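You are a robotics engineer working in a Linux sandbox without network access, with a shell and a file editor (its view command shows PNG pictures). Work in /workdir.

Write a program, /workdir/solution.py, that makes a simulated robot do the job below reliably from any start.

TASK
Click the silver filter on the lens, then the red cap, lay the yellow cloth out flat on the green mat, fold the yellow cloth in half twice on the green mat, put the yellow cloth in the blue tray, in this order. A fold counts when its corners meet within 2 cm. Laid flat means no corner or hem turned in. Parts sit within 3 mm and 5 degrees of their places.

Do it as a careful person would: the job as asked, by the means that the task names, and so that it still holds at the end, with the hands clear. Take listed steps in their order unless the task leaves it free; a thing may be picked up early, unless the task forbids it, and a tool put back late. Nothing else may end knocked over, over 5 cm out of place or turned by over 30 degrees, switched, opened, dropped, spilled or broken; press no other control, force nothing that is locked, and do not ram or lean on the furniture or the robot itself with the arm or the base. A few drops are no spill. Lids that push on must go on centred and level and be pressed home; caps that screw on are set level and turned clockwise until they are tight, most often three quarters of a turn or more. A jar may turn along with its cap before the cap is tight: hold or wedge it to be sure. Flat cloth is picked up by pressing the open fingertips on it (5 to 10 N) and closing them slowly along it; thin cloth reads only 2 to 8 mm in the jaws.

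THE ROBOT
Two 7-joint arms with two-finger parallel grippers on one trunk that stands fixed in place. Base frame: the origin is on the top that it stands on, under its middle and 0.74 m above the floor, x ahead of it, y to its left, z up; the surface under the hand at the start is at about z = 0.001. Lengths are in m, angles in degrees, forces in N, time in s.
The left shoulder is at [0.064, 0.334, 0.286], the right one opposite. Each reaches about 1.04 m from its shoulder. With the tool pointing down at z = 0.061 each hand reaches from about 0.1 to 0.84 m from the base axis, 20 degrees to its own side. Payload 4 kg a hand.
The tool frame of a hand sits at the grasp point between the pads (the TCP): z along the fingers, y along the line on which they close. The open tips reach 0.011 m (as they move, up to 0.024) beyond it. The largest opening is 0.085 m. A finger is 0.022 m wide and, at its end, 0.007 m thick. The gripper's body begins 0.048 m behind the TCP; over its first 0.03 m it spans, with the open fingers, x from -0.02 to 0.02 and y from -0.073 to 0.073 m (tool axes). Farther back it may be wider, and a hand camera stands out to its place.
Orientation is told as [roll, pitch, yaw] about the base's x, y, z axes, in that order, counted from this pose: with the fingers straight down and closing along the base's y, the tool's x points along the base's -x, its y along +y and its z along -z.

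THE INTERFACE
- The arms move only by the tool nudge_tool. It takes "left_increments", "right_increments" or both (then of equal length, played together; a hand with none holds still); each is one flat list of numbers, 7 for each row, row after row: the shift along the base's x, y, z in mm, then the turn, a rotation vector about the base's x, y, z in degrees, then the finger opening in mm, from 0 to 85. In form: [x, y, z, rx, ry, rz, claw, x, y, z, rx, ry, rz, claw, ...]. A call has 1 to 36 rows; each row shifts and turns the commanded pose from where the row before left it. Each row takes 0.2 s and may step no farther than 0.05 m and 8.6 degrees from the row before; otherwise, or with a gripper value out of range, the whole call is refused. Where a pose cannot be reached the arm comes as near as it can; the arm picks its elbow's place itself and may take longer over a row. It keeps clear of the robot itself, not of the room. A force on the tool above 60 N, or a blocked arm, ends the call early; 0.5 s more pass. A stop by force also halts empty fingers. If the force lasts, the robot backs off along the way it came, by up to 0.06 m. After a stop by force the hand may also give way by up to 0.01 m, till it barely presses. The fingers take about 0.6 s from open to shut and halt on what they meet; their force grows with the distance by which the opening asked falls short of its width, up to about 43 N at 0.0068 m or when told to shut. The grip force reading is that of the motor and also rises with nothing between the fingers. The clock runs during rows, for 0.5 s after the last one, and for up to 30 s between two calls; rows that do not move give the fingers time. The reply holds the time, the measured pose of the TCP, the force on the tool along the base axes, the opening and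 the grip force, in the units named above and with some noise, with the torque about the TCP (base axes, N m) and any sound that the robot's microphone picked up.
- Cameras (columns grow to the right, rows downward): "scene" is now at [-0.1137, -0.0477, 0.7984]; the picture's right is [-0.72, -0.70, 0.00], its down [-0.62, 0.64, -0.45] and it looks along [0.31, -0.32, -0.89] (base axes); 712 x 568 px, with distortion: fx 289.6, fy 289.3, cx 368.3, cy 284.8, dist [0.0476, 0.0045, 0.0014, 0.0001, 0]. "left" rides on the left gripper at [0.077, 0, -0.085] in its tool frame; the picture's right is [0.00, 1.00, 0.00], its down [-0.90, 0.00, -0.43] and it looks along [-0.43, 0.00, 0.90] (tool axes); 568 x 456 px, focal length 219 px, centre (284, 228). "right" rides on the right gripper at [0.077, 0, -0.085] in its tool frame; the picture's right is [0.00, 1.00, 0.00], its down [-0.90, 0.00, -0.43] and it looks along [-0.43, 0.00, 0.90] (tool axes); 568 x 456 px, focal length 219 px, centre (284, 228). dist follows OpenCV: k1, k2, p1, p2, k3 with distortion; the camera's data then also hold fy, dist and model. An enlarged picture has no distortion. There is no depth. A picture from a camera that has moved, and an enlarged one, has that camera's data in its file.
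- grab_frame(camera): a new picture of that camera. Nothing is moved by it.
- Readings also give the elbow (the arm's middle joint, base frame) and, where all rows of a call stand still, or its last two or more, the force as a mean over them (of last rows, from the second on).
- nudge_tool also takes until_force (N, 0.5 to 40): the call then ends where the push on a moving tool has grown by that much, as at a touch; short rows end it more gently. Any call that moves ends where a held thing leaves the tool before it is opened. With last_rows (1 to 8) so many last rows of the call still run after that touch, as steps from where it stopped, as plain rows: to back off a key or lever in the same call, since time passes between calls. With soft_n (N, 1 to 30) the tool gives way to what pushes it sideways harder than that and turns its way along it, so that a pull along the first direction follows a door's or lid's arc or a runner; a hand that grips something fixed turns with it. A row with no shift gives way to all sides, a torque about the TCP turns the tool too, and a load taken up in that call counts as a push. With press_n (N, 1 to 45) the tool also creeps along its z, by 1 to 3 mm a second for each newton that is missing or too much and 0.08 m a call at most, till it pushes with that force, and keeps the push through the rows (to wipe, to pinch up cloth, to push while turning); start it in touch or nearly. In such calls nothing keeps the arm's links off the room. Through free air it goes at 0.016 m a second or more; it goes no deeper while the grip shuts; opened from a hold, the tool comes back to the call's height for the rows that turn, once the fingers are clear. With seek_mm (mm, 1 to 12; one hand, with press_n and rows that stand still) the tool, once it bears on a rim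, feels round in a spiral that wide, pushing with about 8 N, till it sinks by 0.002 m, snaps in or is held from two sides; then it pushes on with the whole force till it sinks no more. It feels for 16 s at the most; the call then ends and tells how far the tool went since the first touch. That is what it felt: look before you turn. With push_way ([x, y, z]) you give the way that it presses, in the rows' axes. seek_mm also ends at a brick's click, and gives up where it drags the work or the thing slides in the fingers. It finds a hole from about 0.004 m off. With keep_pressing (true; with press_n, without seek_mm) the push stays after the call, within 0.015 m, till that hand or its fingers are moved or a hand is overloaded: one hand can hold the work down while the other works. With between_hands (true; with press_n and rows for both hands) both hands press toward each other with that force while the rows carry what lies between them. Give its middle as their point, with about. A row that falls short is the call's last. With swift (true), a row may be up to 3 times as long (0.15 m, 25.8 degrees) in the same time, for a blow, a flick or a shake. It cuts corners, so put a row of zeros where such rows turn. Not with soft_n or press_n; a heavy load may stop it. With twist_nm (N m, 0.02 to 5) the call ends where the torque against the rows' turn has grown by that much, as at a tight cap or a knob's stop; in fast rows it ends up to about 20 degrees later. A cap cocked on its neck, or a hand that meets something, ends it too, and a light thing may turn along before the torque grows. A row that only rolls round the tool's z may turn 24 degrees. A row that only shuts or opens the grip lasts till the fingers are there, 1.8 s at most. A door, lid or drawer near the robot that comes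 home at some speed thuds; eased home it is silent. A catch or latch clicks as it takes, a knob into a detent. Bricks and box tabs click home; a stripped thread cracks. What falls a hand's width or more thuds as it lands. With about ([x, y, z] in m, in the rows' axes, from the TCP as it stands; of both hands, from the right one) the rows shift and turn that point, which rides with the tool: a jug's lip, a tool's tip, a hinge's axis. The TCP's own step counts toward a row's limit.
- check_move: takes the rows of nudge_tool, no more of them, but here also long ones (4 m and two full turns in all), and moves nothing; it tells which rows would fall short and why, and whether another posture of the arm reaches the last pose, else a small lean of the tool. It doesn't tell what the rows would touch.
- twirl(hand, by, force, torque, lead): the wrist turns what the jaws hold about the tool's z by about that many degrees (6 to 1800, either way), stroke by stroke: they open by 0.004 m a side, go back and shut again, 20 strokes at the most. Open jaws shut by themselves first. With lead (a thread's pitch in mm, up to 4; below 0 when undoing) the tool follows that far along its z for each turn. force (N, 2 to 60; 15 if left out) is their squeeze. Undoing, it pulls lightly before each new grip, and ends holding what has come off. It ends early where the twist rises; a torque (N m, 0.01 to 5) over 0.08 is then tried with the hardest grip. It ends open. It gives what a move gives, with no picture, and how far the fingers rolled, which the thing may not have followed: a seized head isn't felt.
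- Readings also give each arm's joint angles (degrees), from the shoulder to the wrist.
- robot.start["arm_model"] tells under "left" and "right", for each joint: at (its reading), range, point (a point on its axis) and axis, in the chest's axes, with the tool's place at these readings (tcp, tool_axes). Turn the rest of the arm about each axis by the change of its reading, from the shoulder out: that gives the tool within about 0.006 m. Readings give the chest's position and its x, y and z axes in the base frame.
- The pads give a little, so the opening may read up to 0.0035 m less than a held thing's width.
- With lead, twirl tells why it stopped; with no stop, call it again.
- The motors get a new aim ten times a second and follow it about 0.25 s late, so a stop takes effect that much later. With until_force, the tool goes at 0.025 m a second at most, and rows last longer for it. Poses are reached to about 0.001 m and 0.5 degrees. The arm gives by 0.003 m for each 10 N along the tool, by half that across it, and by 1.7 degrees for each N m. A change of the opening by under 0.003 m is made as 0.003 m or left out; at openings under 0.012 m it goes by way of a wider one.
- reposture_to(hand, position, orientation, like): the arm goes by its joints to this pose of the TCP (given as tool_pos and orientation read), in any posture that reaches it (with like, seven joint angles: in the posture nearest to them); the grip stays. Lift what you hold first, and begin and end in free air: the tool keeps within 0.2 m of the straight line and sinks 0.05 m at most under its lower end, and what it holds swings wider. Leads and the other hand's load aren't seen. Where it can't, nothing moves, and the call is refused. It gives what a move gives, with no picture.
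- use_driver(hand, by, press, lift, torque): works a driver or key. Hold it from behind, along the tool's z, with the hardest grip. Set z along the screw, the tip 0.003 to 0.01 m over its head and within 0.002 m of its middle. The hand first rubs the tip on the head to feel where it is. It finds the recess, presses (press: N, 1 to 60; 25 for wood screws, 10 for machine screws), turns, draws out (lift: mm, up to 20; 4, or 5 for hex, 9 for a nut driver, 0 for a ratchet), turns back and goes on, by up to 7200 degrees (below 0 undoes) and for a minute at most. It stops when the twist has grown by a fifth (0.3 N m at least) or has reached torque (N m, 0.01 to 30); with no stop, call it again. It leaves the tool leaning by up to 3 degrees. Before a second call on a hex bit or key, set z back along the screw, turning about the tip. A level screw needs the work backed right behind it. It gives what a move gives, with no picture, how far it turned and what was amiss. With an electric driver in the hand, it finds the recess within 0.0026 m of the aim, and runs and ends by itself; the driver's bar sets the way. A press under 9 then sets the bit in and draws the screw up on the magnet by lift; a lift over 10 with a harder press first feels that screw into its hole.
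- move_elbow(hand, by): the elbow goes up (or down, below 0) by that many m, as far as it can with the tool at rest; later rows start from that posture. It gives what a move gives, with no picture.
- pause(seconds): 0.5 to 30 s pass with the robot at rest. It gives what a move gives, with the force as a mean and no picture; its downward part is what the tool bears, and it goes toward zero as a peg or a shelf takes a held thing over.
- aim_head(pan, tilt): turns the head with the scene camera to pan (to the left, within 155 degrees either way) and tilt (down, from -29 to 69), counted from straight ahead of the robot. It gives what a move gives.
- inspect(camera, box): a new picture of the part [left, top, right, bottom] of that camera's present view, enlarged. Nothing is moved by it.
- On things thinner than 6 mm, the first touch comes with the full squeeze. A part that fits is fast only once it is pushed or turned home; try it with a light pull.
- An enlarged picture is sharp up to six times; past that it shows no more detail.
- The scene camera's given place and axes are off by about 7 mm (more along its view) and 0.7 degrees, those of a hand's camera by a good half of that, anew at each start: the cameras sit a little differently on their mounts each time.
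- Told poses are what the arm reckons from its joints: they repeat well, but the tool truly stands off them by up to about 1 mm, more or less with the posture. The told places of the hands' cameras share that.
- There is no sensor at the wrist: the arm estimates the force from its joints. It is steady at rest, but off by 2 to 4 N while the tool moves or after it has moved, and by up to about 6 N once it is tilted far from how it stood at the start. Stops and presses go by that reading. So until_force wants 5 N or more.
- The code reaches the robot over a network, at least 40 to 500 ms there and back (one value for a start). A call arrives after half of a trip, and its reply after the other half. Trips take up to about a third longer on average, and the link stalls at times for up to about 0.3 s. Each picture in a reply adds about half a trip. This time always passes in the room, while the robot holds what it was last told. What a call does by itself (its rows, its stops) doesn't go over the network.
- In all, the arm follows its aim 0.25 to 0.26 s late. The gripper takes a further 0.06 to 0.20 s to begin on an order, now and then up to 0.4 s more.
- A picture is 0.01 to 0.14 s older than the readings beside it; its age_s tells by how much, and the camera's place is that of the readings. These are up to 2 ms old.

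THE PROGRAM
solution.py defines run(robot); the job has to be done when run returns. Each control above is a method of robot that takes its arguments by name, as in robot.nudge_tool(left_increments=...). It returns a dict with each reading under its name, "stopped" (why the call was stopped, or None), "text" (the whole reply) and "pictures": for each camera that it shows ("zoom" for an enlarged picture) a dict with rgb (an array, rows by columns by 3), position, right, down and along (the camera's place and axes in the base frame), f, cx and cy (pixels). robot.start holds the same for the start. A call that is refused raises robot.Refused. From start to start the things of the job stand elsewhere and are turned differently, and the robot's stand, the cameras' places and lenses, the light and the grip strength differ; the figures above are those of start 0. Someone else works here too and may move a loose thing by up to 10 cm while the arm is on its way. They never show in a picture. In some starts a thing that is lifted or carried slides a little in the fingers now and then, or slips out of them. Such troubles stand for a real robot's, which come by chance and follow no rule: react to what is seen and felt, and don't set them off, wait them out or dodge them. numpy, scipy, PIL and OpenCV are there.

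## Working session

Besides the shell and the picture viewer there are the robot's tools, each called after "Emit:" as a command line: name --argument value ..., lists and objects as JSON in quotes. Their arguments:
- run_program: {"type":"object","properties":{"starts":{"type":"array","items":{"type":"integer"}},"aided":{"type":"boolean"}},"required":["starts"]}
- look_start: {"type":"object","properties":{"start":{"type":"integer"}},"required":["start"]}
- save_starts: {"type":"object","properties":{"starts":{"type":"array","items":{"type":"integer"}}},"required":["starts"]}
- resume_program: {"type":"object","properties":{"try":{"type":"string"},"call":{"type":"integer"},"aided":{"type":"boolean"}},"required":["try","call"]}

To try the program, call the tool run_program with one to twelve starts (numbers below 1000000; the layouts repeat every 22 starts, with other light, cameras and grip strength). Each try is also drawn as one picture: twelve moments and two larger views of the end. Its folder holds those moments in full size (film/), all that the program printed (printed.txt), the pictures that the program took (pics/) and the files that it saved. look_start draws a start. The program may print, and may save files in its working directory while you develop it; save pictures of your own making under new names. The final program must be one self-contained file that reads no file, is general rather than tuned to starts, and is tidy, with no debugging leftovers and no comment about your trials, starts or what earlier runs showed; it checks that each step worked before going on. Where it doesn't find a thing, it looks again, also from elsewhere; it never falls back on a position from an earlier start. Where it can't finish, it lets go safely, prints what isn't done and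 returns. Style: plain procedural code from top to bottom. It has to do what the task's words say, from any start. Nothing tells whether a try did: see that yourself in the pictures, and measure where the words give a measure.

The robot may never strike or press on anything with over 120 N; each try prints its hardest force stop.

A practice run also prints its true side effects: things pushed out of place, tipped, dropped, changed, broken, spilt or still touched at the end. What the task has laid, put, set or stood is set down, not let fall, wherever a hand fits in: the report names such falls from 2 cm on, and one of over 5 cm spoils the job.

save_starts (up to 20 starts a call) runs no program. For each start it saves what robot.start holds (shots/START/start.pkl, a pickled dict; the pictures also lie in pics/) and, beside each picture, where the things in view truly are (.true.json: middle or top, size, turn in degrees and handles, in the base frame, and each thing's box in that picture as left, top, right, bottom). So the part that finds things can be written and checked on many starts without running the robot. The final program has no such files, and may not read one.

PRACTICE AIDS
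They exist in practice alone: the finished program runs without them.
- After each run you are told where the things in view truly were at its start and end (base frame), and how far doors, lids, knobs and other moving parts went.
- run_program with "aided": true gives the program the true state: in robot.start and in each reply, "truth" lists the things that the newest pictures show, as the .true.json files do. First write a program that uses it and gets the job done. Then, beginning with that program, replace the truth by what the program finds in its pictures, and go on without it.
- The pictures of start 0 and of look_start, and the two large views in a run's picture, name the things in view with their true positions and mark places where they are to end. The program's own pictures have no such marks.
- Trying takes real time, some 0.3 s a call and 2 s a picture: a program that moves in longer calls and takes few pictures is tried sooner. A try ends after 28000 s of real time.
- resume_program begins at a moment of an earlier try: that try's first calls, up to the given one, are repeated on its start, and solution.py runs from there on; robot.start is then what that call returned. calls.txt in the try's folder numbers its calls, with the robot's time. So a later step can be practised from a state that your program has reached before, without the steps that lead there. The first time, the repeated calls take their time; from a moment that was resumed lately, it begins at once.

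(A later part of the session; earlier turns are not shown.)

```bash
cd /workdir && cat src/e_cloth.py
```

```text
# ---------------------------------------------------------------- holding the cloth

LAYER = 0.85      # the cloth's thickness under the fingertips, in mm
NO_WAY = np.zeros(2)


def surroundings():
    """What the hands must not meet while they work on the mat and over the tray."""
    points = bench['clutter']
    points = points[(outside(bench['mat'], points[:, :2]) > 0.02) & (outside(bench['tray'], points[:, :2]) > 0.02)]
    stack = column([*bench['lens'], 0], [*bench['lens'], STACK_TOP['cap']], 0.025)
    behind_tray = bench['tray'][1] + np.sign(bench['tray'][1] - bench['mat'][1]) * (bench['tray'][4] / 2 + 0.03)
    wall = np.mgrid[-0.2:0.6:0.015, 0:1, 0:0.6:0.015].reshape(3, -1).T + [0, behind_tray, 0]
    return cKDTree(np.vstack([robot_surfaces(), points, stack, wall]))


def plan_pinches(spots, slack=0, later=()):
    """A cost and poses for pinching at each hand's spot, which is a place and the way into the cloth.

    The jaws close along that way, give or take `slack` degrees. `later` lists goals, as for `guide`, whose yaws
    count from these poses."""
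    obstacles = surroundings()
    options = {}
    for hand, (place, inward) in spots.items():
        found = []
        for off in np.arange(-slack, slack + 1, 10):
            for yaw in (heading(inward) + off + 90, heading(inward) + off - 90):
                poses = [wound(hand, [*place, 0.002, yaw, *(lean * unit(yaw))]) for lean in range(-36, 37, 3)]
                costs = [crowding(hand, [pose, at_height(pose, 0.1)], obstacles) + (length(pose[4:]) / 20) ** 2 for pose in poses]
                best, extra = np.argmin(costs), (off / 30) ** 2
                for goal in later:
                    wanted = {hand: np.array([*goal[hand][:3], poses[best][3] + goal[hand][3], 0, 0])}
                    there = eased(wanted, wanted, obstacles)[hand]
                    extra += crowding(hand, [there], obstacles) + (length(there - wanted[hand]) / 30) ** 2
                found += [(costs[i] + extra, poses[i]) for i in range(best % 2, len(poses), 2)]
        options[hand] = sorted(found, key=lambda option: option[0])[:20]
    choices = [dict(zip(spots, choice)) for choice in product(*options.values())]
    plans = [{hand: pose for hand, (_, pose) in choice.items()} for choice in choices]
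    costs = [sum(cost for cost, _ in choice.values()) + 3 * np.sum(strains(plan, obstacles) ** 2) for choice, plan in zip(choices, plans)]
    return min(costs), plans[np.argmin(costs)]


def bite(layers):
    """How far inside a hem the inner finger stands, in mm."""
    return 30 + 2 * layers


def hem_spot(outline, place, across, layers=1):
    """The spot for taking all layers of the hem at this place; `across` leads into the cloth."""
    offsets = outline - place
    under_fingers = (np.abs(offsets @ unit(heading(across) + 90)) < 0.012) & (np.abs(offsets @ across) < 0.04)
    return place + (min(offsets[under_fingers] @ across, default=0) + bite(layers) / 1000) * across, across


def jaw_way(pose, inward, width, layers=0):
    """Poses that shut the jaws step by step on the pose, the inner finger standing still on the cloth.

    The hand tilts so that the outer finger scrapes along the mat, under the lowest layer."""
    widths = [*np.linspace(width, 12, int(np.ceil((width - 12) / 7)) + 1), 0]
    tilts = np.degrees(np.arcsin(layers * LAYER / (np.maximum(widths, 12) + 7)))
    return [gripping(pose + [*(-inward * width / 2000), -tip_shortfall(width), 0, *(tilt * inward)], width)
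            for width, tilt in zip(widths, tilts)]


def holds_cloth(hand, least=0.001):
    return opening[hand] == 0 and least < readings[hand + '_gripper_width'] < 0.025


def apart(poses):
    """The poses, drawn away from each other if the hands would be close."""
    if len(poses) < 2:
        return poses
    between = (poses['left'] - poses['right'])[:2]
    extra = max(0.3 - length(between), 0) / 2 * direction(between)
    return {'right': shifted(poses['right'], -extra), 'left': shifted(poses['left'], extra)}


def hover(poses):
    """Brings the hands over their poses, and makes sure that the cloth still lies as it did."""
    for hand in HANDS:
        if hand not in poses or hand == 'left' and len(poses) == 2:
            park(hand)
    high = apart({hand: backed_off(pose, 0.17) for hand, pose in poses.items()})
    for hand, pose in eased(high, high, surroundings()).items():
        rise(hand)
        swing(hand, pose)
    move({hand: [gripping(backed_off(pose, 0.07), 48)] for hand, pose in poses.items()})
    if cloth_has_moved():
        raise Trouble('the cloth has been moved')


def pinch(poses, inwards, width, layers=1):
    """Presses the open fingertips on the cloth and closes them along it; a hand that misses tries again, harder."""
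    hover(poses)
    hands = list(poses)
    for attempt in range(3):
        ways = {hand: jaw_way(shifted(poses[hand], z=0.002 + 0.001 * layers), inwards[hand], width, layers) for hand in hands}
        move({hand: [way[0] + [0, 0, z, 0, 0, 0, 0] for z in (0.03, 0.012, 0.006, 0)] for hand, way in ways.items()})
        move({hand: way[:1] * 3 + way + way[-1:] for hand, way in ways.items()},
             press_n=8 + layers + 2 * attempt, push_way=[0, 0, -1])
        hands = [hand for hand in hands if not holds_cloth(hand, 0.0018)]
        if not hands:
            return
        let_go({hand: inwards[hand] for hand in hands}, width, 0.02, press_n=4, push_way=[0, 0, -1])
    raise Trouble('the fingers did not catch the cloth')


def let_go(inwards, width=46, lift=0.08, **options):
    ways = {hand: jaw_way(where(hand), inward, width)[::-1] for hand, inward in inwards.items()}
    move({hand: way[:1] * 3 + way + way[-1:] for hand, way in ways.items()}, **options)
    guide([{hand: shifted(where(hand), z=lift)[:4] for hand in inwards}], 0.04)


def guide(goals, step=0.016, **options):
    """Takes the hands through the goals: for each hand its fingertips' place, its yaw and, if given, its opening."""
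    obstacles = surroundings()
    poses = {hand: where(hand) for hand in goals[0]}
    last, ways = dict(poses), {hand: [] for hand in poses}
    for goal in goals:
        ends = {hand: np.array([*goal[hand][:4], 0, 0], float) for hand in goal}
        count = int(max(length((ends[hand] - last[hand])[:3]) for hand in goal) / 0.06) + 1
        for part in np.arange(1, count + 1) / count:
            wanted = {hand: (last[hand] + part * (ends[hand] - last[hand])) * [1, 1, 1, 1, 0, 0] for hand in goal}
            poses = eased(wanted, poses, obstacles)
            for hand in ways:
                ways[hand].append(np.append(poses[hand], goal[hand][4:]))
        last = ends
    return move(ways, step, **options)


def carry(goals, step=0.016, **options):
    if not (guide(goals, step, **options) or options) or not all(holds_cloth(hand) for hand in goals[0]):
        raise Trouble('the cloth has slipped from the fingers')


def abreast(middle, z, half, yaws, *width):
    """A goal for both hands, the left one `half` from the middle and the right one opposite."""
    return {hand: [*(middle + sign * half), z, yaws[hand], *width] for hand, sign in zip(HANDS, (-1, 1))}


def held_line():
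    """The middle between the hands, the way from there to the left one, and their yaws."""
    right, left = (where(hand) for hand in HANDS)
    return (right[:2] + left[:2]) / 2, (left[:2] - right[:2]) / 2, {'right': right[3], 'left': left[3]}


def clear_hands():
    """Both hands rise, and the left one draws back toward its side."""
    poses = {hand: at_height(where(hand), max(where(hand)[2], 0.18)) for hand in HANDS}
    aside = {'right': poses['right'], 'left': shifted(poses['left'], (0, np.clip(0.1 - poses['left'][1], 0, 0.15)))}
    guide([{hand: pose[:4] for hand, pose in goal.items()} for goal in (poses, aside)], 0.04)


def put_cloth_down():
    """After a mishap: the hands set down what they still hold, from high up on a slant, so that it does not heap."""
    holding = [hand for hand in HANDS if holds_cloth(hand)]
    if holding and where(holding[0])[2] > 0.09:
        middle, half, yaws = held_line()
        across = unit(heading(half) + 90)
        to_centre = np.array([bench['far'] - SIDE / 2, bench['lane']]) - middle
        guide([abreast(middle + (across @ to_centre + np.copysign(0.12, across @ to_centre)) * across, 0.04, half, yaws)])
    if holding:
        move({hand: [at_height(where(hand), 0.015)] for hand in holding}, 0.02, until_force=10)
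    move({hand: [gripping(where(hand), max(opening[hand], 40))] for hand in HANDS})
    clear_hands()


# ---------------------------------------------------------------- laying the cloth flat

NEAREST = 0.074      # how near to the camera mast the cloth can hang


def choose_workplace():
    """Where the cloth is to lie: its far hem, and its middle along y, straight ahead of what stands on the mat."""
    mat = bench['mat']
    lane = min((0.0, FOOT['right'][1], FOOT['left'][1]), key=lambda y: abs(y - mat[1]))
    edge = mat[0] + mat[3] / 2
    room = (mat[4] - SIDE) / 2 - 0.03
    away = np.sign(mat[1] - bench['lens'][1])
    lane = away * max(away * lane, away * bench['lens'][1] + SIDE / 2 + 0.08)
    bench.update(lane=np.clip(lane, mat[1] - room, mat[1] + room), far=np.clip(NEAREST + SIDE, edge - 0.02, edge - 0.005))


def tip_pairs(outline):
    """Pairs of tips for the right and the left hand, those first that look most like the ends of one hem.

    With each comes the turn that sets it across, and whether it is the clean far hem of a cloth that lies well open."""
    pairs = []
    for right, left in permutations(tips_of(outline), 2):
        across = left[0] - right[0]
        turn = wrapped(90 - heading(across))
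        if length(across) > 0.16 and abs(turn) < 100:
            far = area_of(outline) > 0.55 and abs(turn) < 45 and unit(-turn) @ (right[0] - outline.mean(axis=0)) > 0.06
            clean = far and 0.315 < length(across) < 0.365 and all(
                tip[3] and abs(wrapped(heading(tip[1]) + turn - way)) < 22 for tip, way in ((right, 135), (left, 225)))
            cost = (((length(across) - 0.34) / 0.035) ** 2 + (turn / 70) ** 2 - 6 * far - 3 * clean
                    + sum((max(tip[2] - 90, 0) / 15) ** 2 for tip in (right, left)))
            pairs.append((cost, {'right': right, 'left': left}, turn, clean))
    return [pair[1:] for pair in sorted(pairs, key=lambda pair: pair[0])]


def lay_along(track, turns, taut):
    """Stretches the held cloth, to this width at most, and takes it through the track's x and z."""
    middle, half, yaws = held_line()
    carry([abreast(middle, 0.08, half, yaws)])
    if length(half) < taut / 2:
        carry([abreast(middle, 0.08, direction(half) * taut / 2, yaws)], 0.003, until_force=7)
    half = np.array([0, length(held_line()[1]) - 0.002])
    yaws = {hand: yaws[hand] + turns[hand] for hand in HANDS}
    carry([abreast(np.array([x, bench['lane']]), z, half, yaws) for x, z in track])


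def track_goals(track, turns, width):
    return [abreast(np.array([x, bench['lane']]), z, np.array([0, width / 2]), turns) for x, z in (track[1], track[-1])]


def draw_open(tips, turn):
    """Lifts the cloth by two tips till it hangs free and lays it toward the robot; tells whether they were in reach.

    The way down is shallow at first, so that the mat combs the two free corners out to the far side."""
    far, turns = bench['far'], dict.fromkeys(HANDS, turn)
    track = [(0.3, 0.2), (far + 0.015, 0.34), (far + 0.015, 0.29), (far - 0.075, 0.247), (far - 0.218, 0.17),
             (max(far - 0.315, 0.125), 0.015)]
    spots = {}
    for hand, (tip, inward, *_) in tips.items():
        for depth in (0.045, 0.07, 0.095):
            spots[hand] = tip + depth * inward, inward
            if plan_pinches({hand: spots[hand]}, 40)[0] < 4:
                break
    cost, poses = plan_pinches(spots, 40, track_goals(track, turns, 0.27))
    if cost < 20:
        pinch(poses, dict.fromkeys(HANDS, NO_WAY), 48)
        lay_along(track, turns, 0.288)
        let_go(dict.fromkeys(HANDS, NO_WAY), 48, press_n=4, push_way=[0, 0, -1])
    return cost < 20


def lay_out(outline, tips):
    """Lifts the cloth by its far hem and lays it flat, away from the robot; tells whether the hem was in reach."""
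    near, far = max(bench['far'] - SIDE, NEAREST), bench['far'] - 0.025
    track = [(0.3, 0.3), (near, 0.36), (near, 0.335), (far - 0.02, 0.04), (far, 0.012), (far, 0.005)]
    inset, spots = 0.028, {}
    for hand, bend in zip(HANDS, (45, -45)):
        tip, way = tips[hand][0], heading(tips[hand][1])
        spots[hand] = hem_spot(outline, tip + inset * unit(way - bend), unit(way + bend))
    turns = {hand: wrapped(180 - heading(inward)) for hand, (_, inward) in spots.items()}
    cost, poses = plan_pinches(spots, 0, track_goals(track, turns, SIDE - 2 * inset))
    if cost < 20:
        pinch(poses, {hand: inward for hand, (_, inward) in spots.items()}, bite(1) + 8)
        lay_along(track, turns, SIDE - 2 * inset)
        let_go(dict.fromkeys(HANDS, unit(180)))
    return cost < 20


def open_further(outline, laid_out):
    """Lays the cloth out if it is ready for that and was not just laid out, else draws it open; tells which."""
    for tips, turn, clean in tip_pairs(outline)[:6]:
        if clean and not laid_out and lay_out(outline, tips):
            return True
        if draw_open(tips, turn):
            return False
    raise Trouble("the cloth's corners are out of reach")


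# ---------------------------------------------------------------- folding

def iron(corner, way, along, layers):
    """Flattens the curled hem at a corner: one finger pins the cloth, the other strokes outward as the jaws open."""
    plans = [plan_pinches({hand: (corner - 0.02 * way, way)}) for hand in HANDS]
    (hand, pose), = min(plans, key=lambda plan: plan[0])[1].items()
    pose = at_height(pose, MAT_Z + layers * LAYER / 1000)
    park(other(hand))
    rise(hand, 0.1)
    swing(hand, backed_off(pose, 0.1))
    for inset in (0.042, 0.012):
        stroke = jaw_way(shifted(placed(pose, corner + inset * along - 0.065 * way), z=0.003), -way, 85, -8)[-2::-1]
        move({hand: [stroke[0] + [0, 0, z, 0, 0, 0, 0] for z in (0.04, 0.012, 0.004)]}, 0.03)
        move({hand: stroke[:1] * 3 + stroke + stroke[-1:]}, press_n=7, push_way=[0, 0, -1])
        pat = placed(pose, corner + inset * along - 0.016 * way)
        move({hand: [shifted(where(hand), z=0.03)] + [gripping(shifted(pat, z=z), 6) for z in (0.035, 0.035, 0.035, 0.012, 0, 0, 0.035)]}, 0.012)


def fold(outline, times):
    """The first fold goes toward the robot, the second toward the tray."""
    corners = quadrangle(outline)
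    order = (1, 2, 0, 3) if times == 1 else (3, 2, 0, 1) if bench['tray'][1] < bench['lane'] else (1, 0, 2, 3)
    held, ends = (dict(zip(HANDS, corners[list(pair)])) for pair in (order[:2], order[2:]))
    way = direction(sum(ends.values()) - sum(held.values()))
    along = {hand: direction(held[other(hand)] - held[hand]) for hand in HANDS}
    insets = {hand: 0.025 if times == 2 and held[hand][0] > corners[:, 0].mean() else 0.045 for hand in HANDS}
    spots = {hand: hem_spot(outline, held[hand] + insets[hand] * along[hand], way, times) for hand in HANDS}
    cost, poses = plan_pinches(spots, 0, [{hand: [*(spots[hand][0] + 0.15 * way), 0.012, 0] for hand in HANDS}])
    if cost > 40:
        raise Trouble("the cloth's corners are out of reach")
    pinch(poses, dict.fromkeys(HANDS, way), bite(times) + 8, times)

    def targets(expected, within):
        return {hand: see_corner(hand, expected[hand], way - along[hand], within) for hand in HANDS}

    def between(ends):
        return sum(ends[hand] + insets[hand] * along[hand] for hand in HANDS) / 2

    # Lifted straight up, the cloth draws its other end along, into easy reach.
    middle, half, yaws = held_line()
    back = 0.025 if times == 2 else np.clip(bench['far'] + 0.014 - middle[0], 0, 0.15)
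    carry([abreast(middle - back * way, 0.23 + 0.005 * times, half, yaws)], 0.02)
    ends = targets({hand: held[hand] + (0.205 - back) * way for hand in HANDS}, 0.06)
    carry([abreast(between(ends) - 0.175 * way, 0.13, half, yaws)], 0.02)
    ends = targets(ends, 0.04)
    half = direction(ends['left'] - ends['right']) * length(half)
    way = direction(way - (way @ direction(half)) * direction(half))
    landing = between(ends) - (0.022 + 0.008 * times) * way

    def stroke(steps):
        return [abreast(landing + ahead / 1000 * way, MAT_Z + 0.002 * times + z / 1000, half, yaws, *width) for ahead, z, *width in steps]

    carry(stroke([(-100, 107), (0, 7)]))
    # The rear finger tips the standing hem over.
    guide(stroke([(4, 7, 12), (14, 14, 24), (26, 28, 30), (30, 50, 30)]), 0.009)
    clear_hands()
    for hand, sign in zip(HANDS, (1, -1)):
        iron(ends[hand], way, sign * direction(half), 2 * times)


# ---------------------------------------------------------------- into the tray

def drag_track(start, pointing, tray, hand):
    """Goals that draw the folded cloth by a corner along a diagonal of the tray; the hand turns as the cloth does."""
    toward = np.sign(tray[1] - start[1])
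    sideways = -1 if tray[0] + 0.18 < bench['far'] else 1
    diagonal = unit(heading([sideways, toward]) + tray[2])
    end = tray[:2] + 0.098 * diagonal
    entry = end - (0.32 if sideways < 0 else 0.22) * diagonal
    corners = [start, (start + entry) / 2 * [0, 1] + [max(start[0], entry[0]), 0], entry, end]
    goals, turn, tail = [], 0.0, start - 0.155 * pointing
    for place in np.vstack([np.linspace(a, b, int(length(b - a) / 0.04) + 2)[1:] for a, b in zip(corners, corners[1:])]):
        turn += wrapped(heading(place - tail) - heading(pointing))
        pointing = direction(place - tail)
        tail = place - 0.155 * pointing
        goals.append({hand: [*place, min(0.055, 0.02 + length(place - start) / 5, 0.012 + length(place - end) * 0.6), turn]})
    return goals


def lies_in_tray():
    tray, pic = see_tray()
    outline = cloth_outline([pic], tray[:2], 0.012)
    return outline is not None and outside(tray, outline).max() < 0


def into_tray(outline):
    """Squeezes the tip where the four corners meet and draws the cloth over the rim, so that its layers stay on each other."""
    tray = see_tray()[0]
    hand = 'right' if tray[1] < bench['lane'] else 'left'
    corners = quadrangle(outline)
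    tip, *beside = corners[[0, 1, 3]] if hand == 'right' else corners[[3, 2, 0]]
    inward = direction(sum(direction(corner - tip) for corner in beside))
    place = tip + 0.024 * inward
    goals = drag_track(place, -inward, tray, hand)
    cost, poses = plan_pinches({hand: (place, unit(heading(inward) + 90))}, 0, goals[2::4] + goals[-1:])
    if cost > 40:
        raise Trouble('the cloth or the tray is out of reach')
    pinch(poses, {hand: NO_WAY}, 85)
    yaw = where(hand)[3]
    carry([{hand: [*goal[hand][:3], yaw + goal[hand][3]]} for goal in goals], 0.02)
    # The fingers let go, and pat the tip's ridge flat.
    x, y, _, yaw = where(hand)[:4]
    steps = [(3, 0), (3, 12), (3, 30), (50, 30), (50, 6), (50, 6), (50, 6), (5, 6), (60, 6)]
    guide([{hand: [x, y, TRAY_FLOOR_Z + z / 1000, yaw, width]} for z, width in steps], 0.009)
```

```bash
cd /workdir && cat src/f_main.py && cat dev/mk.sh && cat dev/q22.py && cat dev/dbg.py && cat dev/lg.py
```

```text
# ---------------------------------------------------------------- the job

def fit_part(name):
    for tries_left in reversed(range(5)):
        try:
            return click_on(name)
        except (Trouble, robot.Refused):
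            if not tries_left:
                raise
            for hand in HANDS:
                rise(hand)
            survey()


def put_cloth_away(left_to_do):
    """Looks at the cloth and does what comes next, till it lies folded in the tray."""
    bench['tray'] = find_tray()
    choose_workplace()
    folds, laid_out = 0, False       # what the cloth should have had done to it by now
    for round_ in range(18):
        try:
            outline = see_cloth()
            if folds == 2 and lies_folded(outline, 2):
                left_to_do[:] = STEPS[4:]
                into_tray(outline)
                if lies_in_tray():
                    return
            elif folds and lies_folded(outline, 1):
                folds = 2
                fold(outline, 2)
            elif lies_flat(outline, 0.975 - 0.004 * round_):
                left_to_do[:], folds, laid_out = STEPS[3:], 1, False
                fold(outline, 1)
            else:
                left_to_do[:], folds = STEPS[2:], 0
                laid_out = open_further(outline, laid_out)
        except (Trouble, robot.Refused):
            laid_out = False
            put_cloth_down()
    raise Trouble('too many tries with the cloth')


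STEPS = ['click the filter on the lens', 'click the cap on', 'lay the cloth flat', 'fold the cloth twice',
         'put the cloth in the tray']


def run(the_robot):
    global robot
    robot = the_robot
    note(robot.start)
    opening.update(dict.fromkeys(HANDS, 85))
    left_to_do = list(STEPS)
    try:
        survey()
        for name in ('filter', 'cap'):
            fit_part(name)
            left_to_do.pop(0)
        put_cloth_away(left_to_do)
    except (Trouble, robot.Refused) as trouble:
        print(f'Stopped, as {trouble}. Not done: {"; ".join(left_to_do)}.')
    for hand in HANDS:
        rise(hand)
#!/bin/bash
# mk.sh [experiment [run whose state is embedded]] : builds solution.py
cd /workdir
if [ -z "$1" ]; then cat src/*.py > solution.py; else cat src/*.py dev/dbg.py dev/$1.py > solution.py; fi
if [ -n "$2" ]; then python3 -c "
import zlib,base64,glob
print('STATE =', base64.b64encode(zlib.compress(open(glob.glob('runs/$2/**/state.pkl', recursive=True)[0],'rb').read())))" >> solution.py; fi
if [ -n "$3" ]; then echo "$3" >> solution.py; fi
python3 -m py_compile solution.py
import builtins
def print(*a, **k):
    with open('log.txt', 'a') as f: builtins.print(*a, **k, file=f)
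_run = run
_guide = guide
def guide(goals, *a, **k):
    import sys
    if sys._getframe(1).f_code.co_name == 'fold' and len(goals) == 6: tcs('swept')
    return _guide(goals, *a, **k)
def run(r):
    watch_cloth(LIMIT)
    trace('click_on', lambda res, n: n + ' #%d' % CALLS[0])
    trace('lies_in_tray')
    try: _run(Counting(r))
    except KeyError: print('LIMIT')
    tcs('end')

np.set_printoptions(precision=4, suppress=True, linewidth=200)
_play = play
def play(rows, **options):
    ok = _play(rows, **options)
    extra = [l for l in readings['text'].split('\n') if not l.startswith(('time', 'left_', 'right_', 'chest', 'head', 'left joints', 'right joints'))]
    if [e for e in extra if not e.startswith("stops so")] and 'as much as was asked' not in extra[0]: print('   !', readings['time'], str([e for e in extra if not e.startswith("stops so")])[:200])
    return ok
def say(h, tag=''):
    r = readings
    print(tag, 't', r['time'], h, where(h), 'F', r[h + '_force'], 'w', r[h + '_gripper_width'], r[h + '_grip_force'], 'q', r[h + '_joint angles'])
def truth(r, name='yellow cloth'):
    for t in r.get('truth', []):
        if t['name'] == name: return t
def begin(r):
    global robot
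    robot = Counting(r)
    note(robot.start if 'left_tool_pos' in robot.start else robot.pause(seconds=0.5))
    for h in HANDS: opening[h] = 0.0 if readings[h + '_grip_force'] > 5 else min(85.0, 1000 * readings[h + '_gripper_width'])
def trace(name, show=None):
    f = globals()[name]
    def w(*a, **k):
        r = f(*a, **k)
        print('  %.0f' % readings.get('time', 0), name, show(r, *a, **k) if show else r)
        return r
    globals()[name] = w
def tc(tag=''):
    t = truth(robot.grab_frame(camera='scene'))
    if t: print('  TRUE', tag, t['own_corners'], t['lies_open'], t['top_z'])
def rp(p): return [round(float(v), 3) for v in p[:3]] + [round(float(v)) for v in p[3:]]
def hs(): return [(rp(where(h)), readings[h + '_gripper_width'], readings[h + '_grip_force']) for h in HANDS]
def quick_survey():
    pics = [dict(robot.start['pictures'][n], name=n) for n in ('scene', 'left', 'right')]
    park('left'); pics += [overhead('right', (0.3, -0.25), 90)]
    bench.update(mat=calibrate(pics, rough_mat(pics)), clutter=clutter(pics), pics=pics)
    bench['lens'] = np.array(truth(robot.start, 'zoom lens')['centre'][:2])
import pickle, zlib, base64
def save_state():
    pickle.dump(({k: v for k, v in bench.items() if k != 'pics'}, mounts), open('state.pkl', 'wb'))
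def restore():
    b, m = pickle.loads(zlib.decompress(base64.b64decode(STATE)))
    bench.update(b, pics=[]); mounts.update(m)
def scene_zoom(p, mag=2.5):
    P = dict(robot.grab_frame(camera='scene')['pictures']['scene'], name='scene') if 'SC' not in globals() else SC
    globals()['SC'] = P
    u = to_pixels(P, np.array(p, float)); s = np.array([712, 568]) / mag
    c = np.clip(u - s / 2, 0, [712, 568] - s)
    t = truth(robot.inspect(camera='scene', box=[int(v) for v in (*c, *(c + s))]))
    if t: print('  TRUE', t['own_corners'], t['lies_open'], t['top_z'])
_T = Trouble
class Trouble(_T):
    def __init__(s, m):
        super().__init__(m); print('  TROUBLE %.0f' % readings.get('time', 0), m, str(hs()).replace(' ', ''))
def mm(a): return (1000 * np.array(a)).round().astype(int).tolist()
def watch_cloth(limit=99):
    n = [0]
    def sc(O):
        t = truth(robot.grab_frame(camera='scene')); save_state()
        Q = quadrangle(O); n[0] += 1
        out = 'a%.3f' % area_of(O), mm(np.linalg.norm(Q - np.roll(Q, -1, 0), axis=1)), t and (t['lies_open'], mm(t['own_corners']))
        out = str(out).replace(' ', '').replace("'", '')
        if n[0] > limit: print('  see_cloth', out); raise KeyError
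        return '#%d ' % CALLS[0] + out
    trace('see_cloth', lambda r: sc(r))
    _p = pinch
    def p(poses, *a):
        import sys
        print('   ', sys._getframe(1).f_code.co_name, str([(*mm(q[:2]), *rp(q)[3:]) for q in poses.values()]).replace(' ', ''), end=' ')
        _p(poses, *a); print([round(1e4 * readings[h + '_gripper_width']) for h in poses])
    globals()['pinch'] = p
    _l = let_go
    def l(inw, width=46, lift=0.08, **o):
        if lift == 0.02: print('miss', list(inw), end=' ')
        _l(inw, width, lift, **o)
    globals()['let_go'] = l
    _d = put_cloth_down
    def d():
        import sys
        if not isinstance(sys.exc_info()[1], _T):
            import traceback; print('  REFUSED', sys.exc_info()[1], [f.name for f in traceback.extract_tb(sys.exc_info()[2])])
        _d()
    globals()['put_cloth_down'] = d
CALLS = [0]
class Counting:
    def __init__(s, r): s.r = r; s.start = r.start; s.Refused = r.Refused
    def __getattr__(s, n):
        def f(**k):
            out = getattr(s.r, n)(**k); CALLS[0] += 1
            return out
        return f
def tcs(tag=''):
    t = truth(robot.grab_frame(camera='scene'))
    print('  TRUE', tag, t and str(mm(t['own_corners'])).replace(' ', ''), t and t['lies_open'])
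import sys,glob,re,ast,numpy as np,itertools,os
def gaps(C,pairs): 
    C=np.array(C); return '%d/%d'%(max(np.linalg.norm((C[i]-C[j])[:2]) for i,j in pairs),max(np.linalg.norm(C[i]-C[j]) for i,j in pairs))
def g(C,op):
    if op is None: return ''
    if op<0.33: return gaps(C,list(itertools.combinations(range(4),2)))
    if 0.45<op<0.56: return min((gaps(C,p) for p in ([(0,1),(2,3)],[(0,3),(1,2)])),key=lambda s:int(s.split('/')[0]))
    return ''
for R in sorted(glob.glob('/workdir/runs/%s_*'%sys.argv[1]),key=lambda r:int(r.split('start')[1])):
    f=R+'/log.txt'; out=[]
    if not os.path.exists(f): f=R+'/printed.txt'
    for l in open(f):
        l=l.strip()
        m=re.search(r'see_cloth (#\d+ )?\(a([\d.]+),\[.*?\],(.*)\)$',l)
        if m:
            t=ast.literal_eval(m[3]); out.append('%s%s'%((m[1] or '').strip()+':',m[2][:4])+(('<%s>'%g(t[1],t[0])).replace('<>','') if t else '')); continue
        m=re.match(r'TRUE (\w+) (\S+) (\S+)',l)
        if m: out.append(m[1]+('<%s>'%g(ast.literal_eval(m[2]),float(m[3])) if m[2]!='None' else '?')); continue
        m=re.match(r'(draw_open|lay_out|fold|into_tray) \[.*?\] (.*)',l)
        if m: out.append(m[1][0].upper()+re.sub(r'\[\d+(, \d+)?\]| ','',m[2])[:90].replace("miss['left']",'ml').replace("miss['right']",'mr').replace("miss['right','left']",'mb')); continue
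        if l.startswith('!'):
            if "['heard: snap']" in l: continue
            out.append('!{'+re.sub(r'stopped in row|; the commanded.*|hand|the ','',l[l.index('['):])[2:90].strip()+'}'); continue
        if 'click_on' in l: out.append(l.split()[2][0]+l.split()[3]); continue
        out.append('{'+re.sub(r'\[\(\[.*','',l)[:100]+'}')
    print(R.split('start')[1]+'|',' '.join(out))
```

```bash
cd /workdir && cat src/b_camera.py src/d_cloth_vision.py
```

```text
# ---------------------------------------------------------------- cameras

MAT_Z = 0.002
mounts = {name: np.zeros(6) for name in ('scene',) + HANDS}


def picture(name, aim=None, zoom=1.0):
    """A new picture of a camera, enlarged round the point `aim` if one is given."""
    if aim is None:
        return dict(robot.grab_frame(camera=name)['pictures'][name], name=name)
    pose = where(name)
    axes = tool_axes(pose)
    x, y, z = axes.T @ (np.asarray(aim) - pose[:3]) + [-0.077, 0, 0.085 + TCP_TO_TIP]
    size = np.array([568, 456])
    middle = size / 2 + 219 * np.array([y, -0.9 * x - 0.43 * z]) / max(0.9 * z - 0.43 * x, 0.01)
    corner = np.clip(middle - size / zoom / 2, 0, size - size / zoom)
    box = [int(v) for v in (*corner, *(corner + size / zoom))]
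    return dict(robot.inspect(camera=name, box=box)['pictures']['zoom'], name=name)


def camera_pose(pic, mount=None):
    """Place and axes of the camera, corrected for how it really sits on its mount."""
    mount = mounts[pic['name']] if mount is None else mount
    axes = np.column_stack([pic['right'], pic['down'], pic['along']])
    return pic['position'] + axes @ mount[:3], axes @ Rotation.from_rotvec(mount[3:]).as_matrix()


def radial_stretch(pic, flat):
    k1, k2 = pic.get('dist', (0, 0))[:2]
    r2 = np.sum(flat ** 2, axis=-1, keepdims=True)
    return 1 + k1 * r2 + k2 * r2 ** 2


def to_pixels(pic, points):
    place, axes = camera_pose(pic)
    seen = (np.asarray(points) - place) @ axes
    flat = np.clip(seen[..., :2] / np.maximum(seen[..., 2:], 1e-3), -3, 3)
    return flat * radial_stretch(pic, flat) * pic['f'] + [pic['cx'], pic['cy']] - 0.5


def to_plane(pic, pixels, z, mount=None):
    """Where the rays of these pixels meet the level plane at height z."""
    bent = (np.asarray(pixels) + 0.5 - [pic['cx'], pic['cy']]) / pic['f']
    flat = bent
    for _ in range(5 if 'dist' in pic else 0):
        flat = bent / radial_stretch(pic, flat)
    place, axes = camera_pose(pic, mount)
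    rays = flat @ axes[:, :2].T + axes[:, 2]
    return place[:2] + rays[..., :2] * (z - place[2]) / np.minimum(rays[..., 2:], -1e-3)


def sample(pic, points, image=None):
    """Colours (or another image's values) at a grid of points; black where the picture ends."""
    pixels = to_pixels(pic, points).astype(np.float32)
    return cv2.remap(pic['rgb'] if image is None else image, pixels[..., 0], pixels[..., 1], cv2.INTER_LINEAR)


def in_view(pic, points):
    """Whether the points lie in the picture, clear of the camera's own open gripper."""
    pixels = to_pixels(pic, points)
    inside = np.all((pixels > 1) & (pixels < np.array(pic['rgb'].shape[1::-1]) - 2), axis=-1)
    sideways, downward = np.moveaxis((pixels - [pic['cx'], pic['cy']]) / pic['f'], -1, 0)
    return inside & ((pic['name'] == 'scene') | (downward < np.where(np.abs(sideways) < 0.34, 0.66, 0.15)))


def grid(middle, half, cell, z):
    """Points of a level square; a cell's [column, row] counts along [x, y]."""
    steps = np.arange(-round(half / cell), round(half / cell) + 1) * cell
    x, y = np.meshgrid(middle[0] + steps, middle[1] + steps)
    return np.dstack([x, y, np.full_like(x, z)])


def channels(rgb):
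    return [channel.astype(np.float32) + 1 for channel in np.moveaxis(rgb, -1, 0)]


def is_green(rgb):
    r, g, b = channels(rgb)
    return (g > 1.12 * r) & (g > 1.04 * b) & (g > 35)


def is_yellow(rgb):
    r, g, b = channels(rgb)
    glaring = (g > 215) & (r > 0.88 * g) & (g - b > 0.8 * (r - b)) & (b < 0.82 * g)
    return glaring | (2 * g - r - b > 0.2 * g) & (r > 0.93 * g) & (b < 0.66 * g) & (g > 25)


def is_blue(rgb):
    r, g, b = channels(rgb)
    return (b > 1.45 * r) & (b > 1.15 * g) & (b > 35)


def is_red(rgb):
    r, g, b = channels(rgb)
    return (r > 1.6 * g) & (g < 1.28 * b) & (r > 90)


def is_wood(rgb):
    r, g, b = channels(rgb)
    return (r > 1.1 * g) & (r < 1.6 * g) & (g > 1.12 * b) & (2 * g - r - b < 0.18 * g) & (r > 70)


def is_bare(rgb):
    return is_wood(rgb) | is_green(rgb) | is_yellow(rgb)


def cleaned(mask, size):
    return cv2.morphologyEx(mask.astype(np.uint8), cv2.MORPH_OPEN, np.ones((size, size), np.uint8))


def largest_part(mask):
    count, labels, stats, _ = cv2.connectedComponentsWithStats(mask)
    return (labels == 1 + np.argmax(stats[1:, cv2.CC_STAT_AREA])).astype(np.uint8) if count > 1 else mask


# ---------------------------------------------------------------- mat, tray and the cameras' mounts

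def rectangle_around(points):
    """The smallest rectangle round the points: [x, y, turn within 45 degrees, length along x, along y]."""
    (x, y), (a, b), turn = cv2.minAreaRect(np.float32(points))
    quarters = round(turn / 90)
    return np.array([x, y, turn - 90 * quarters, *((b, a) if quarters % 2 else (a, b))])


def outside(rectangle, points):
    """How far the points lie outside the rectangle; negative inside."""
    offset = np.asarray(points) - rectangle[:2]
    along = np.abs(offset @ unit(rectangle[2])) - rectangle[3] / 2
    across = np.abs(offset @ unit(rectangle[2] + 90)) - rectangle[4] / 2
    return np.maximum(along, across)


def rough_mat(pics):
    points = grid((0.25, 0), 1.0, 0.004, MAT_Z)
    views = [sample(pic, points) for pic in pics]
    green = cleaned(np.any([is_green(view) for view in views], axis=0), 7)
    yellow = cleaned(np.any([is_yellow(view) for view in views], axis=0), 7)
    green &= largest_part(cv2.dilate(green | yellow, np.ones((9, 9), np.uint8)))
    return rectangle_around(points[green > 0][:, :2]) if green.sum() > 4000 else None


def mat_edge_pixels(pic):
    """Pixels, to a fraction, at which the green of the mat meets the wood."""
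    rgb = cv2.GaussianBlur(pic['rgb'], (0, 0), 0.8)
    r, g, b = channels(rgb)
    greenness = g - r
    green, wood = cleaned(is_green(rgb), 3) > 0, cleaned(is_wood(rgb), 3) > 0
    found = []
    for step in ((0, 1), (0, -1), (1, 0), (-1, 0)):
        def ahead(image, count):
            return np.roll(image, (-count * step[0], -count * step[1]), axis=(0, 1))
        level = (ahead(greenness, -3) + ahead(greenness, 4)) / 2
        here, there = greenness - level, ahead(greenness, 1) - level
        edge = ahead(green, -3) & ahead(wood, 4) & (here >= 0) & (there < 0)
        rows, columns = np.nonzero(edge[5:-5, 5:-5])
        part = (here / np.maximum(here - there, 1e-3))[rows + 5, columns + 5]
        found.append(np.column_stack([columns + 5 + step[1] * part, rows + 5 + step[0] * part]))
    return np.vstack(found)[::3]


def calibrate(pics, mat):
    """Finds the mounts, and the mat, for which all pictures agree on the mat's edges."""
    edges = [mat_edge_pixels(pic) for pic in pics]
    spread = np.concatenate([[0.007] * 3 + [0.012] * 3] + [[0.004] * 3 + [0.007] * 3] * 2)

    def misses(values, pic, pixels):
        mount = values[5:].reshape(3, 6)[list(mounts).index(pic['name'])]
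        return outside(values[:5], to_plane(pic, pixels, MAT_Z, mount))

    values = np.concatenate([mat, *mounts.values()])
    for gate in (0.04, 0.012, 0.003):
        kept = [(pic, edge[np.abs(misses(values, pic, edge)) < gate]) for pic, edge in zip(pics, edges)]

        def errors(values):
            edge_errors = [misses(values, pic, edge) * (0.3 if 'dist' in pic else 1) for pic, edge in kept]
            return np.concatenate(edge_errors + [0.001 * values[5:] / spread])
        scale = np.concatenate([[0.005, 0.005, 1, 0.005, 0.005], spread])
        values = least_squares(errors, values, loss='soft_l1', f_scale=gate / 4, x_scale=scale, max_nfev=15).x
    mounts.update(zip(mounts, values[5:].reshape(3, 6)))
    return values[:5]


# ---------------------------------------------------------------- seeing the cloth and the tray

SIDE = 0.35
CELL = 0.001
TRAY_FLOOR_Z, TRAY_RIM_Z = 0.004, 0.028


def top_view(pics, middle, half, z):
    """A map of the level z, each cell from the picture that looks down on it most steeply."""
    points = grid(middle, half, CELL, z)
    slants = [np.where(in_view(pic, points), np.linalg.norm(points[..., :2] - pic['position'][:2], axis=2), np.inf)
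              for pic in pics]
    views = np.array([sample(pic, points) for pic in pics])
    view = np.take_along_axis(views, np.argmin(slants, axis=0)[None, ..., None], axis=0)[0]
    return points, view * np.isfinite(np.min(slants, axis=0))[..., None]


def cloth_outline(pics, middle, z=0.004):
    """Points along the edge of the cloth, a millimetre apart and anticlockwise, or None."""
    points, view = top_view(pics, middle, 0.55, z)
    on_wood = np.minimum(*(outside(bench[name], points[..., :2]) for name in ('mat', 'tray'))) > 0
    glare = on_wood & (view[..., 2] > 0.62 * view[..., 1])
    mask = cv2.morphologyEx(cleaned(is_yellow(view) & ~glare, 3), cv2.MORPH_CLOSE, np.ones((5, 5), np.uint8))
    contours = cv2.findContours(mask, cv2.RETR_EXTERNAL, cv2.CHAIN_APPROX_NONE)[0]
    contour = max(contours, key=cv2.contourArea, default=None)
    if contour is None or cv2.contourArea(contour) * CELL ** 2 < 0.004:
        return None
    edge = points[contour[::-1, 0, 1], contour[::-1, 0, 0], :2]
    run = np.concatenate([[0], np.cumsum(np.linalg.norm(np.diff(edge, axis=0), axis=1))])
    return np.column_stack([np.interp(np.arange(0, run[-1], 0.001), run, values) for values in edge.T])


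def area_of(outline):
    """As a share of the whole cloth."""
    return cv2.contourArea(np.float32(outline)) / SIDE ** 2


def bends(outline, reach):
    """At each point of the outline: the heading into the cloth and the angle, between points `reach` mm to each side."""
    ahead, behind = (np.degrees(np.arctan2(*(np.roll(outline, shift, axis=0) - outline).T[::-1])) for shift in (-reach, reach))
    angles = (behind - ahead) % 360
    return ahead + angles / 2, angles


def tips_of(outline):
    """The outline's pointed places, each with the way into the cloth, its angle and whether it is a clean corner."""
    (ways, angles), (wide_ways, wide_angles) = bends(outline, 30), bends(outline, 75)
    sharpest = np.min([np.roll(angles, shift) for shift in range(-20, 21)], axis=0)
    clean = (np.abs(angles - 92) < 22) & (np.abs(wide_angles - 92) < 20) & (np.abs(wrapped(ways - wide_ways)) < 12)
    return [(outline[i], unit(wide_ways[i] if clean[i] else ways[i]), angles[i], clean[i])
            for i in np.nonzero((angles == sharpest) & (angles < 140))[0]]


def corner_of(outline, outward):
    return outline[np.argmax(outline @ outward)]


def quadrangle(outline):
    """The four corners of a cloth that lies square: near right, far right, far left, near left."""
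    turn = rectangle_around(outline)[2]
    return np.array([corner_of(outline, unit(turn + angle)) for angle in (225, 315, 45, 135)])


def look_down(x, y):
    """A picture of the bench from this y to 0.35 m right of it."""
    hand = 'left' if y > 0 else 'right'
    park(other(hand))
    return overhead(hand, (x, y), 90)


def see_cloth():
    lane = bench['lane']
    bench['scene'] = picture('scene')
    pics = [look_down(0.3, lane + y) for y in (0.17, -0.06)]
    outline = cloth_outline(pics, (0.3, lane))
    if outline is None or outline[:, 1].max() > lane + 0.22:
        pics.append(look_down(0.3, lane + 0.38))
    if outline is None or outline[:, 1].min() < lane - 0.3:
        pics.append(look_down(0.3, lane - 0.28))
    outline = cloth_outline(pics, (0.3, lane)) if len(pics) > 2 else outline
    if outline is None:
        raise Trouble('the cloth is not in view')
    return outline


def cloth_has_moved():
    """Whether, since the last look at the cloth, it has both left some of the mat and covered some."""
    before, now = bench['scene']['rgb'], picture('scene')['rgb']
    return min(cleaned(is_yellow(a) & is_green(b) & ~is_yellow(b), 3).sum() for a, b in ((before, now), (now, before))) > 45


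def see_corner(hand, near, outward, within):
    """The cloth's corner that points this way, as the hand's camera sees it from where it is."""
    outline = cloth_outline([picture(hand, [*near, 0], 1.5)], near)
    if outline is not None:
        gaps = np.linalg.norm(outline - near, axis=1)
        if gaps.min() < within:
            corner = corner_of(outline[gaps < within + 0.02], outward)
            if length(corner - near) < within:
                return corner
    raise Trouble('the cloth is not where it should be')


def bluntness(outline, corner):
    """How much is missing of this corner of a cloth that lies square, along its two hems."""
    turn = rectangle_around(outline)[2]
    nearby = outline[np.linalg.norm(outline - corner, axis=1) < 0.05] - corner
    return sum(min((nearby @ unit(turn + angle + side)).max() for side in (0, 180)) for angle in (0, 90))


def lies_flat(outline, least=0.975):
    corners = quadrangle(outline)
    sides = np.linalg.norm(corners - np.roll(corners, 1, axis=0), axis=1)
    return (area_of(outline) > least and sides.min() > SIDE - 0.026 and outside(bench['mat'], outline).max() < 0.006
            and max(bluntness(outline, corner) for corner in corners) < 0.015)


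def lies_folded(outline, times):
    """Whether the outline is that of the cloth in two or four even layers."""
    corners = quadrangle(outline)
    sides = np.linalg.norm(corners - np.roll(corners, -1, axis=0), axis=1)
    wanted = np.tile([SIDE / 2, SIDE / times], 2)
    return np.abs(sides - wanted).max() < 0.018 and abs(area_of(outline) * 2 ** times - 1.02) < 0.1


def tray_in(pics, near, within):
    """The rectangle of the tray's rim, or None."""
    points = grid(near, within, 0.002, TRAY_RIM_Z)
    blue = largest_part(cleaned(np.any([is_blue(sample(pic, points)) for pic in pics], axis=0), 3))
    tray = rectangle_around(points[blue > 0][:, :2]) if blue.sum() > 1500 else None
    return tray if tray is not None and 0.2 < tray[3:].min() and tray[3:].max() < 0.32 else None


def find_tray():
    """Where the tray stands, roughly; it is sought beside the mat too."""
    mat = bench['mat']
    tray = tray_in(bench['pics'], mat[:2], 0.75)
    for side in (-1, 1):
        if tray is None:
            tray = tray_in([look_down(0.28, mat[1] + side * 0.4 + 0.12)], mat[:2], 0.75)
    if tray is None:
        raise Trouble('the blue tray is not in view')
    return tray


def see_tray():
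    """The tray, from right above it, and that picture."""
    for _ in range(3):
        near = bench['tray'][:2]
        pic = look_down(max(near[0], 0.24), near[1] + 0.12)
        tray = tray_in([pic], near, 0.3)
        bench['tray'] = find_tray() if tray is None else tray
        if tray is not None and length(tray[:2] - near) < 0.04:
            return tray, pic
    raise Trouble('the blue tray is not in view')
```

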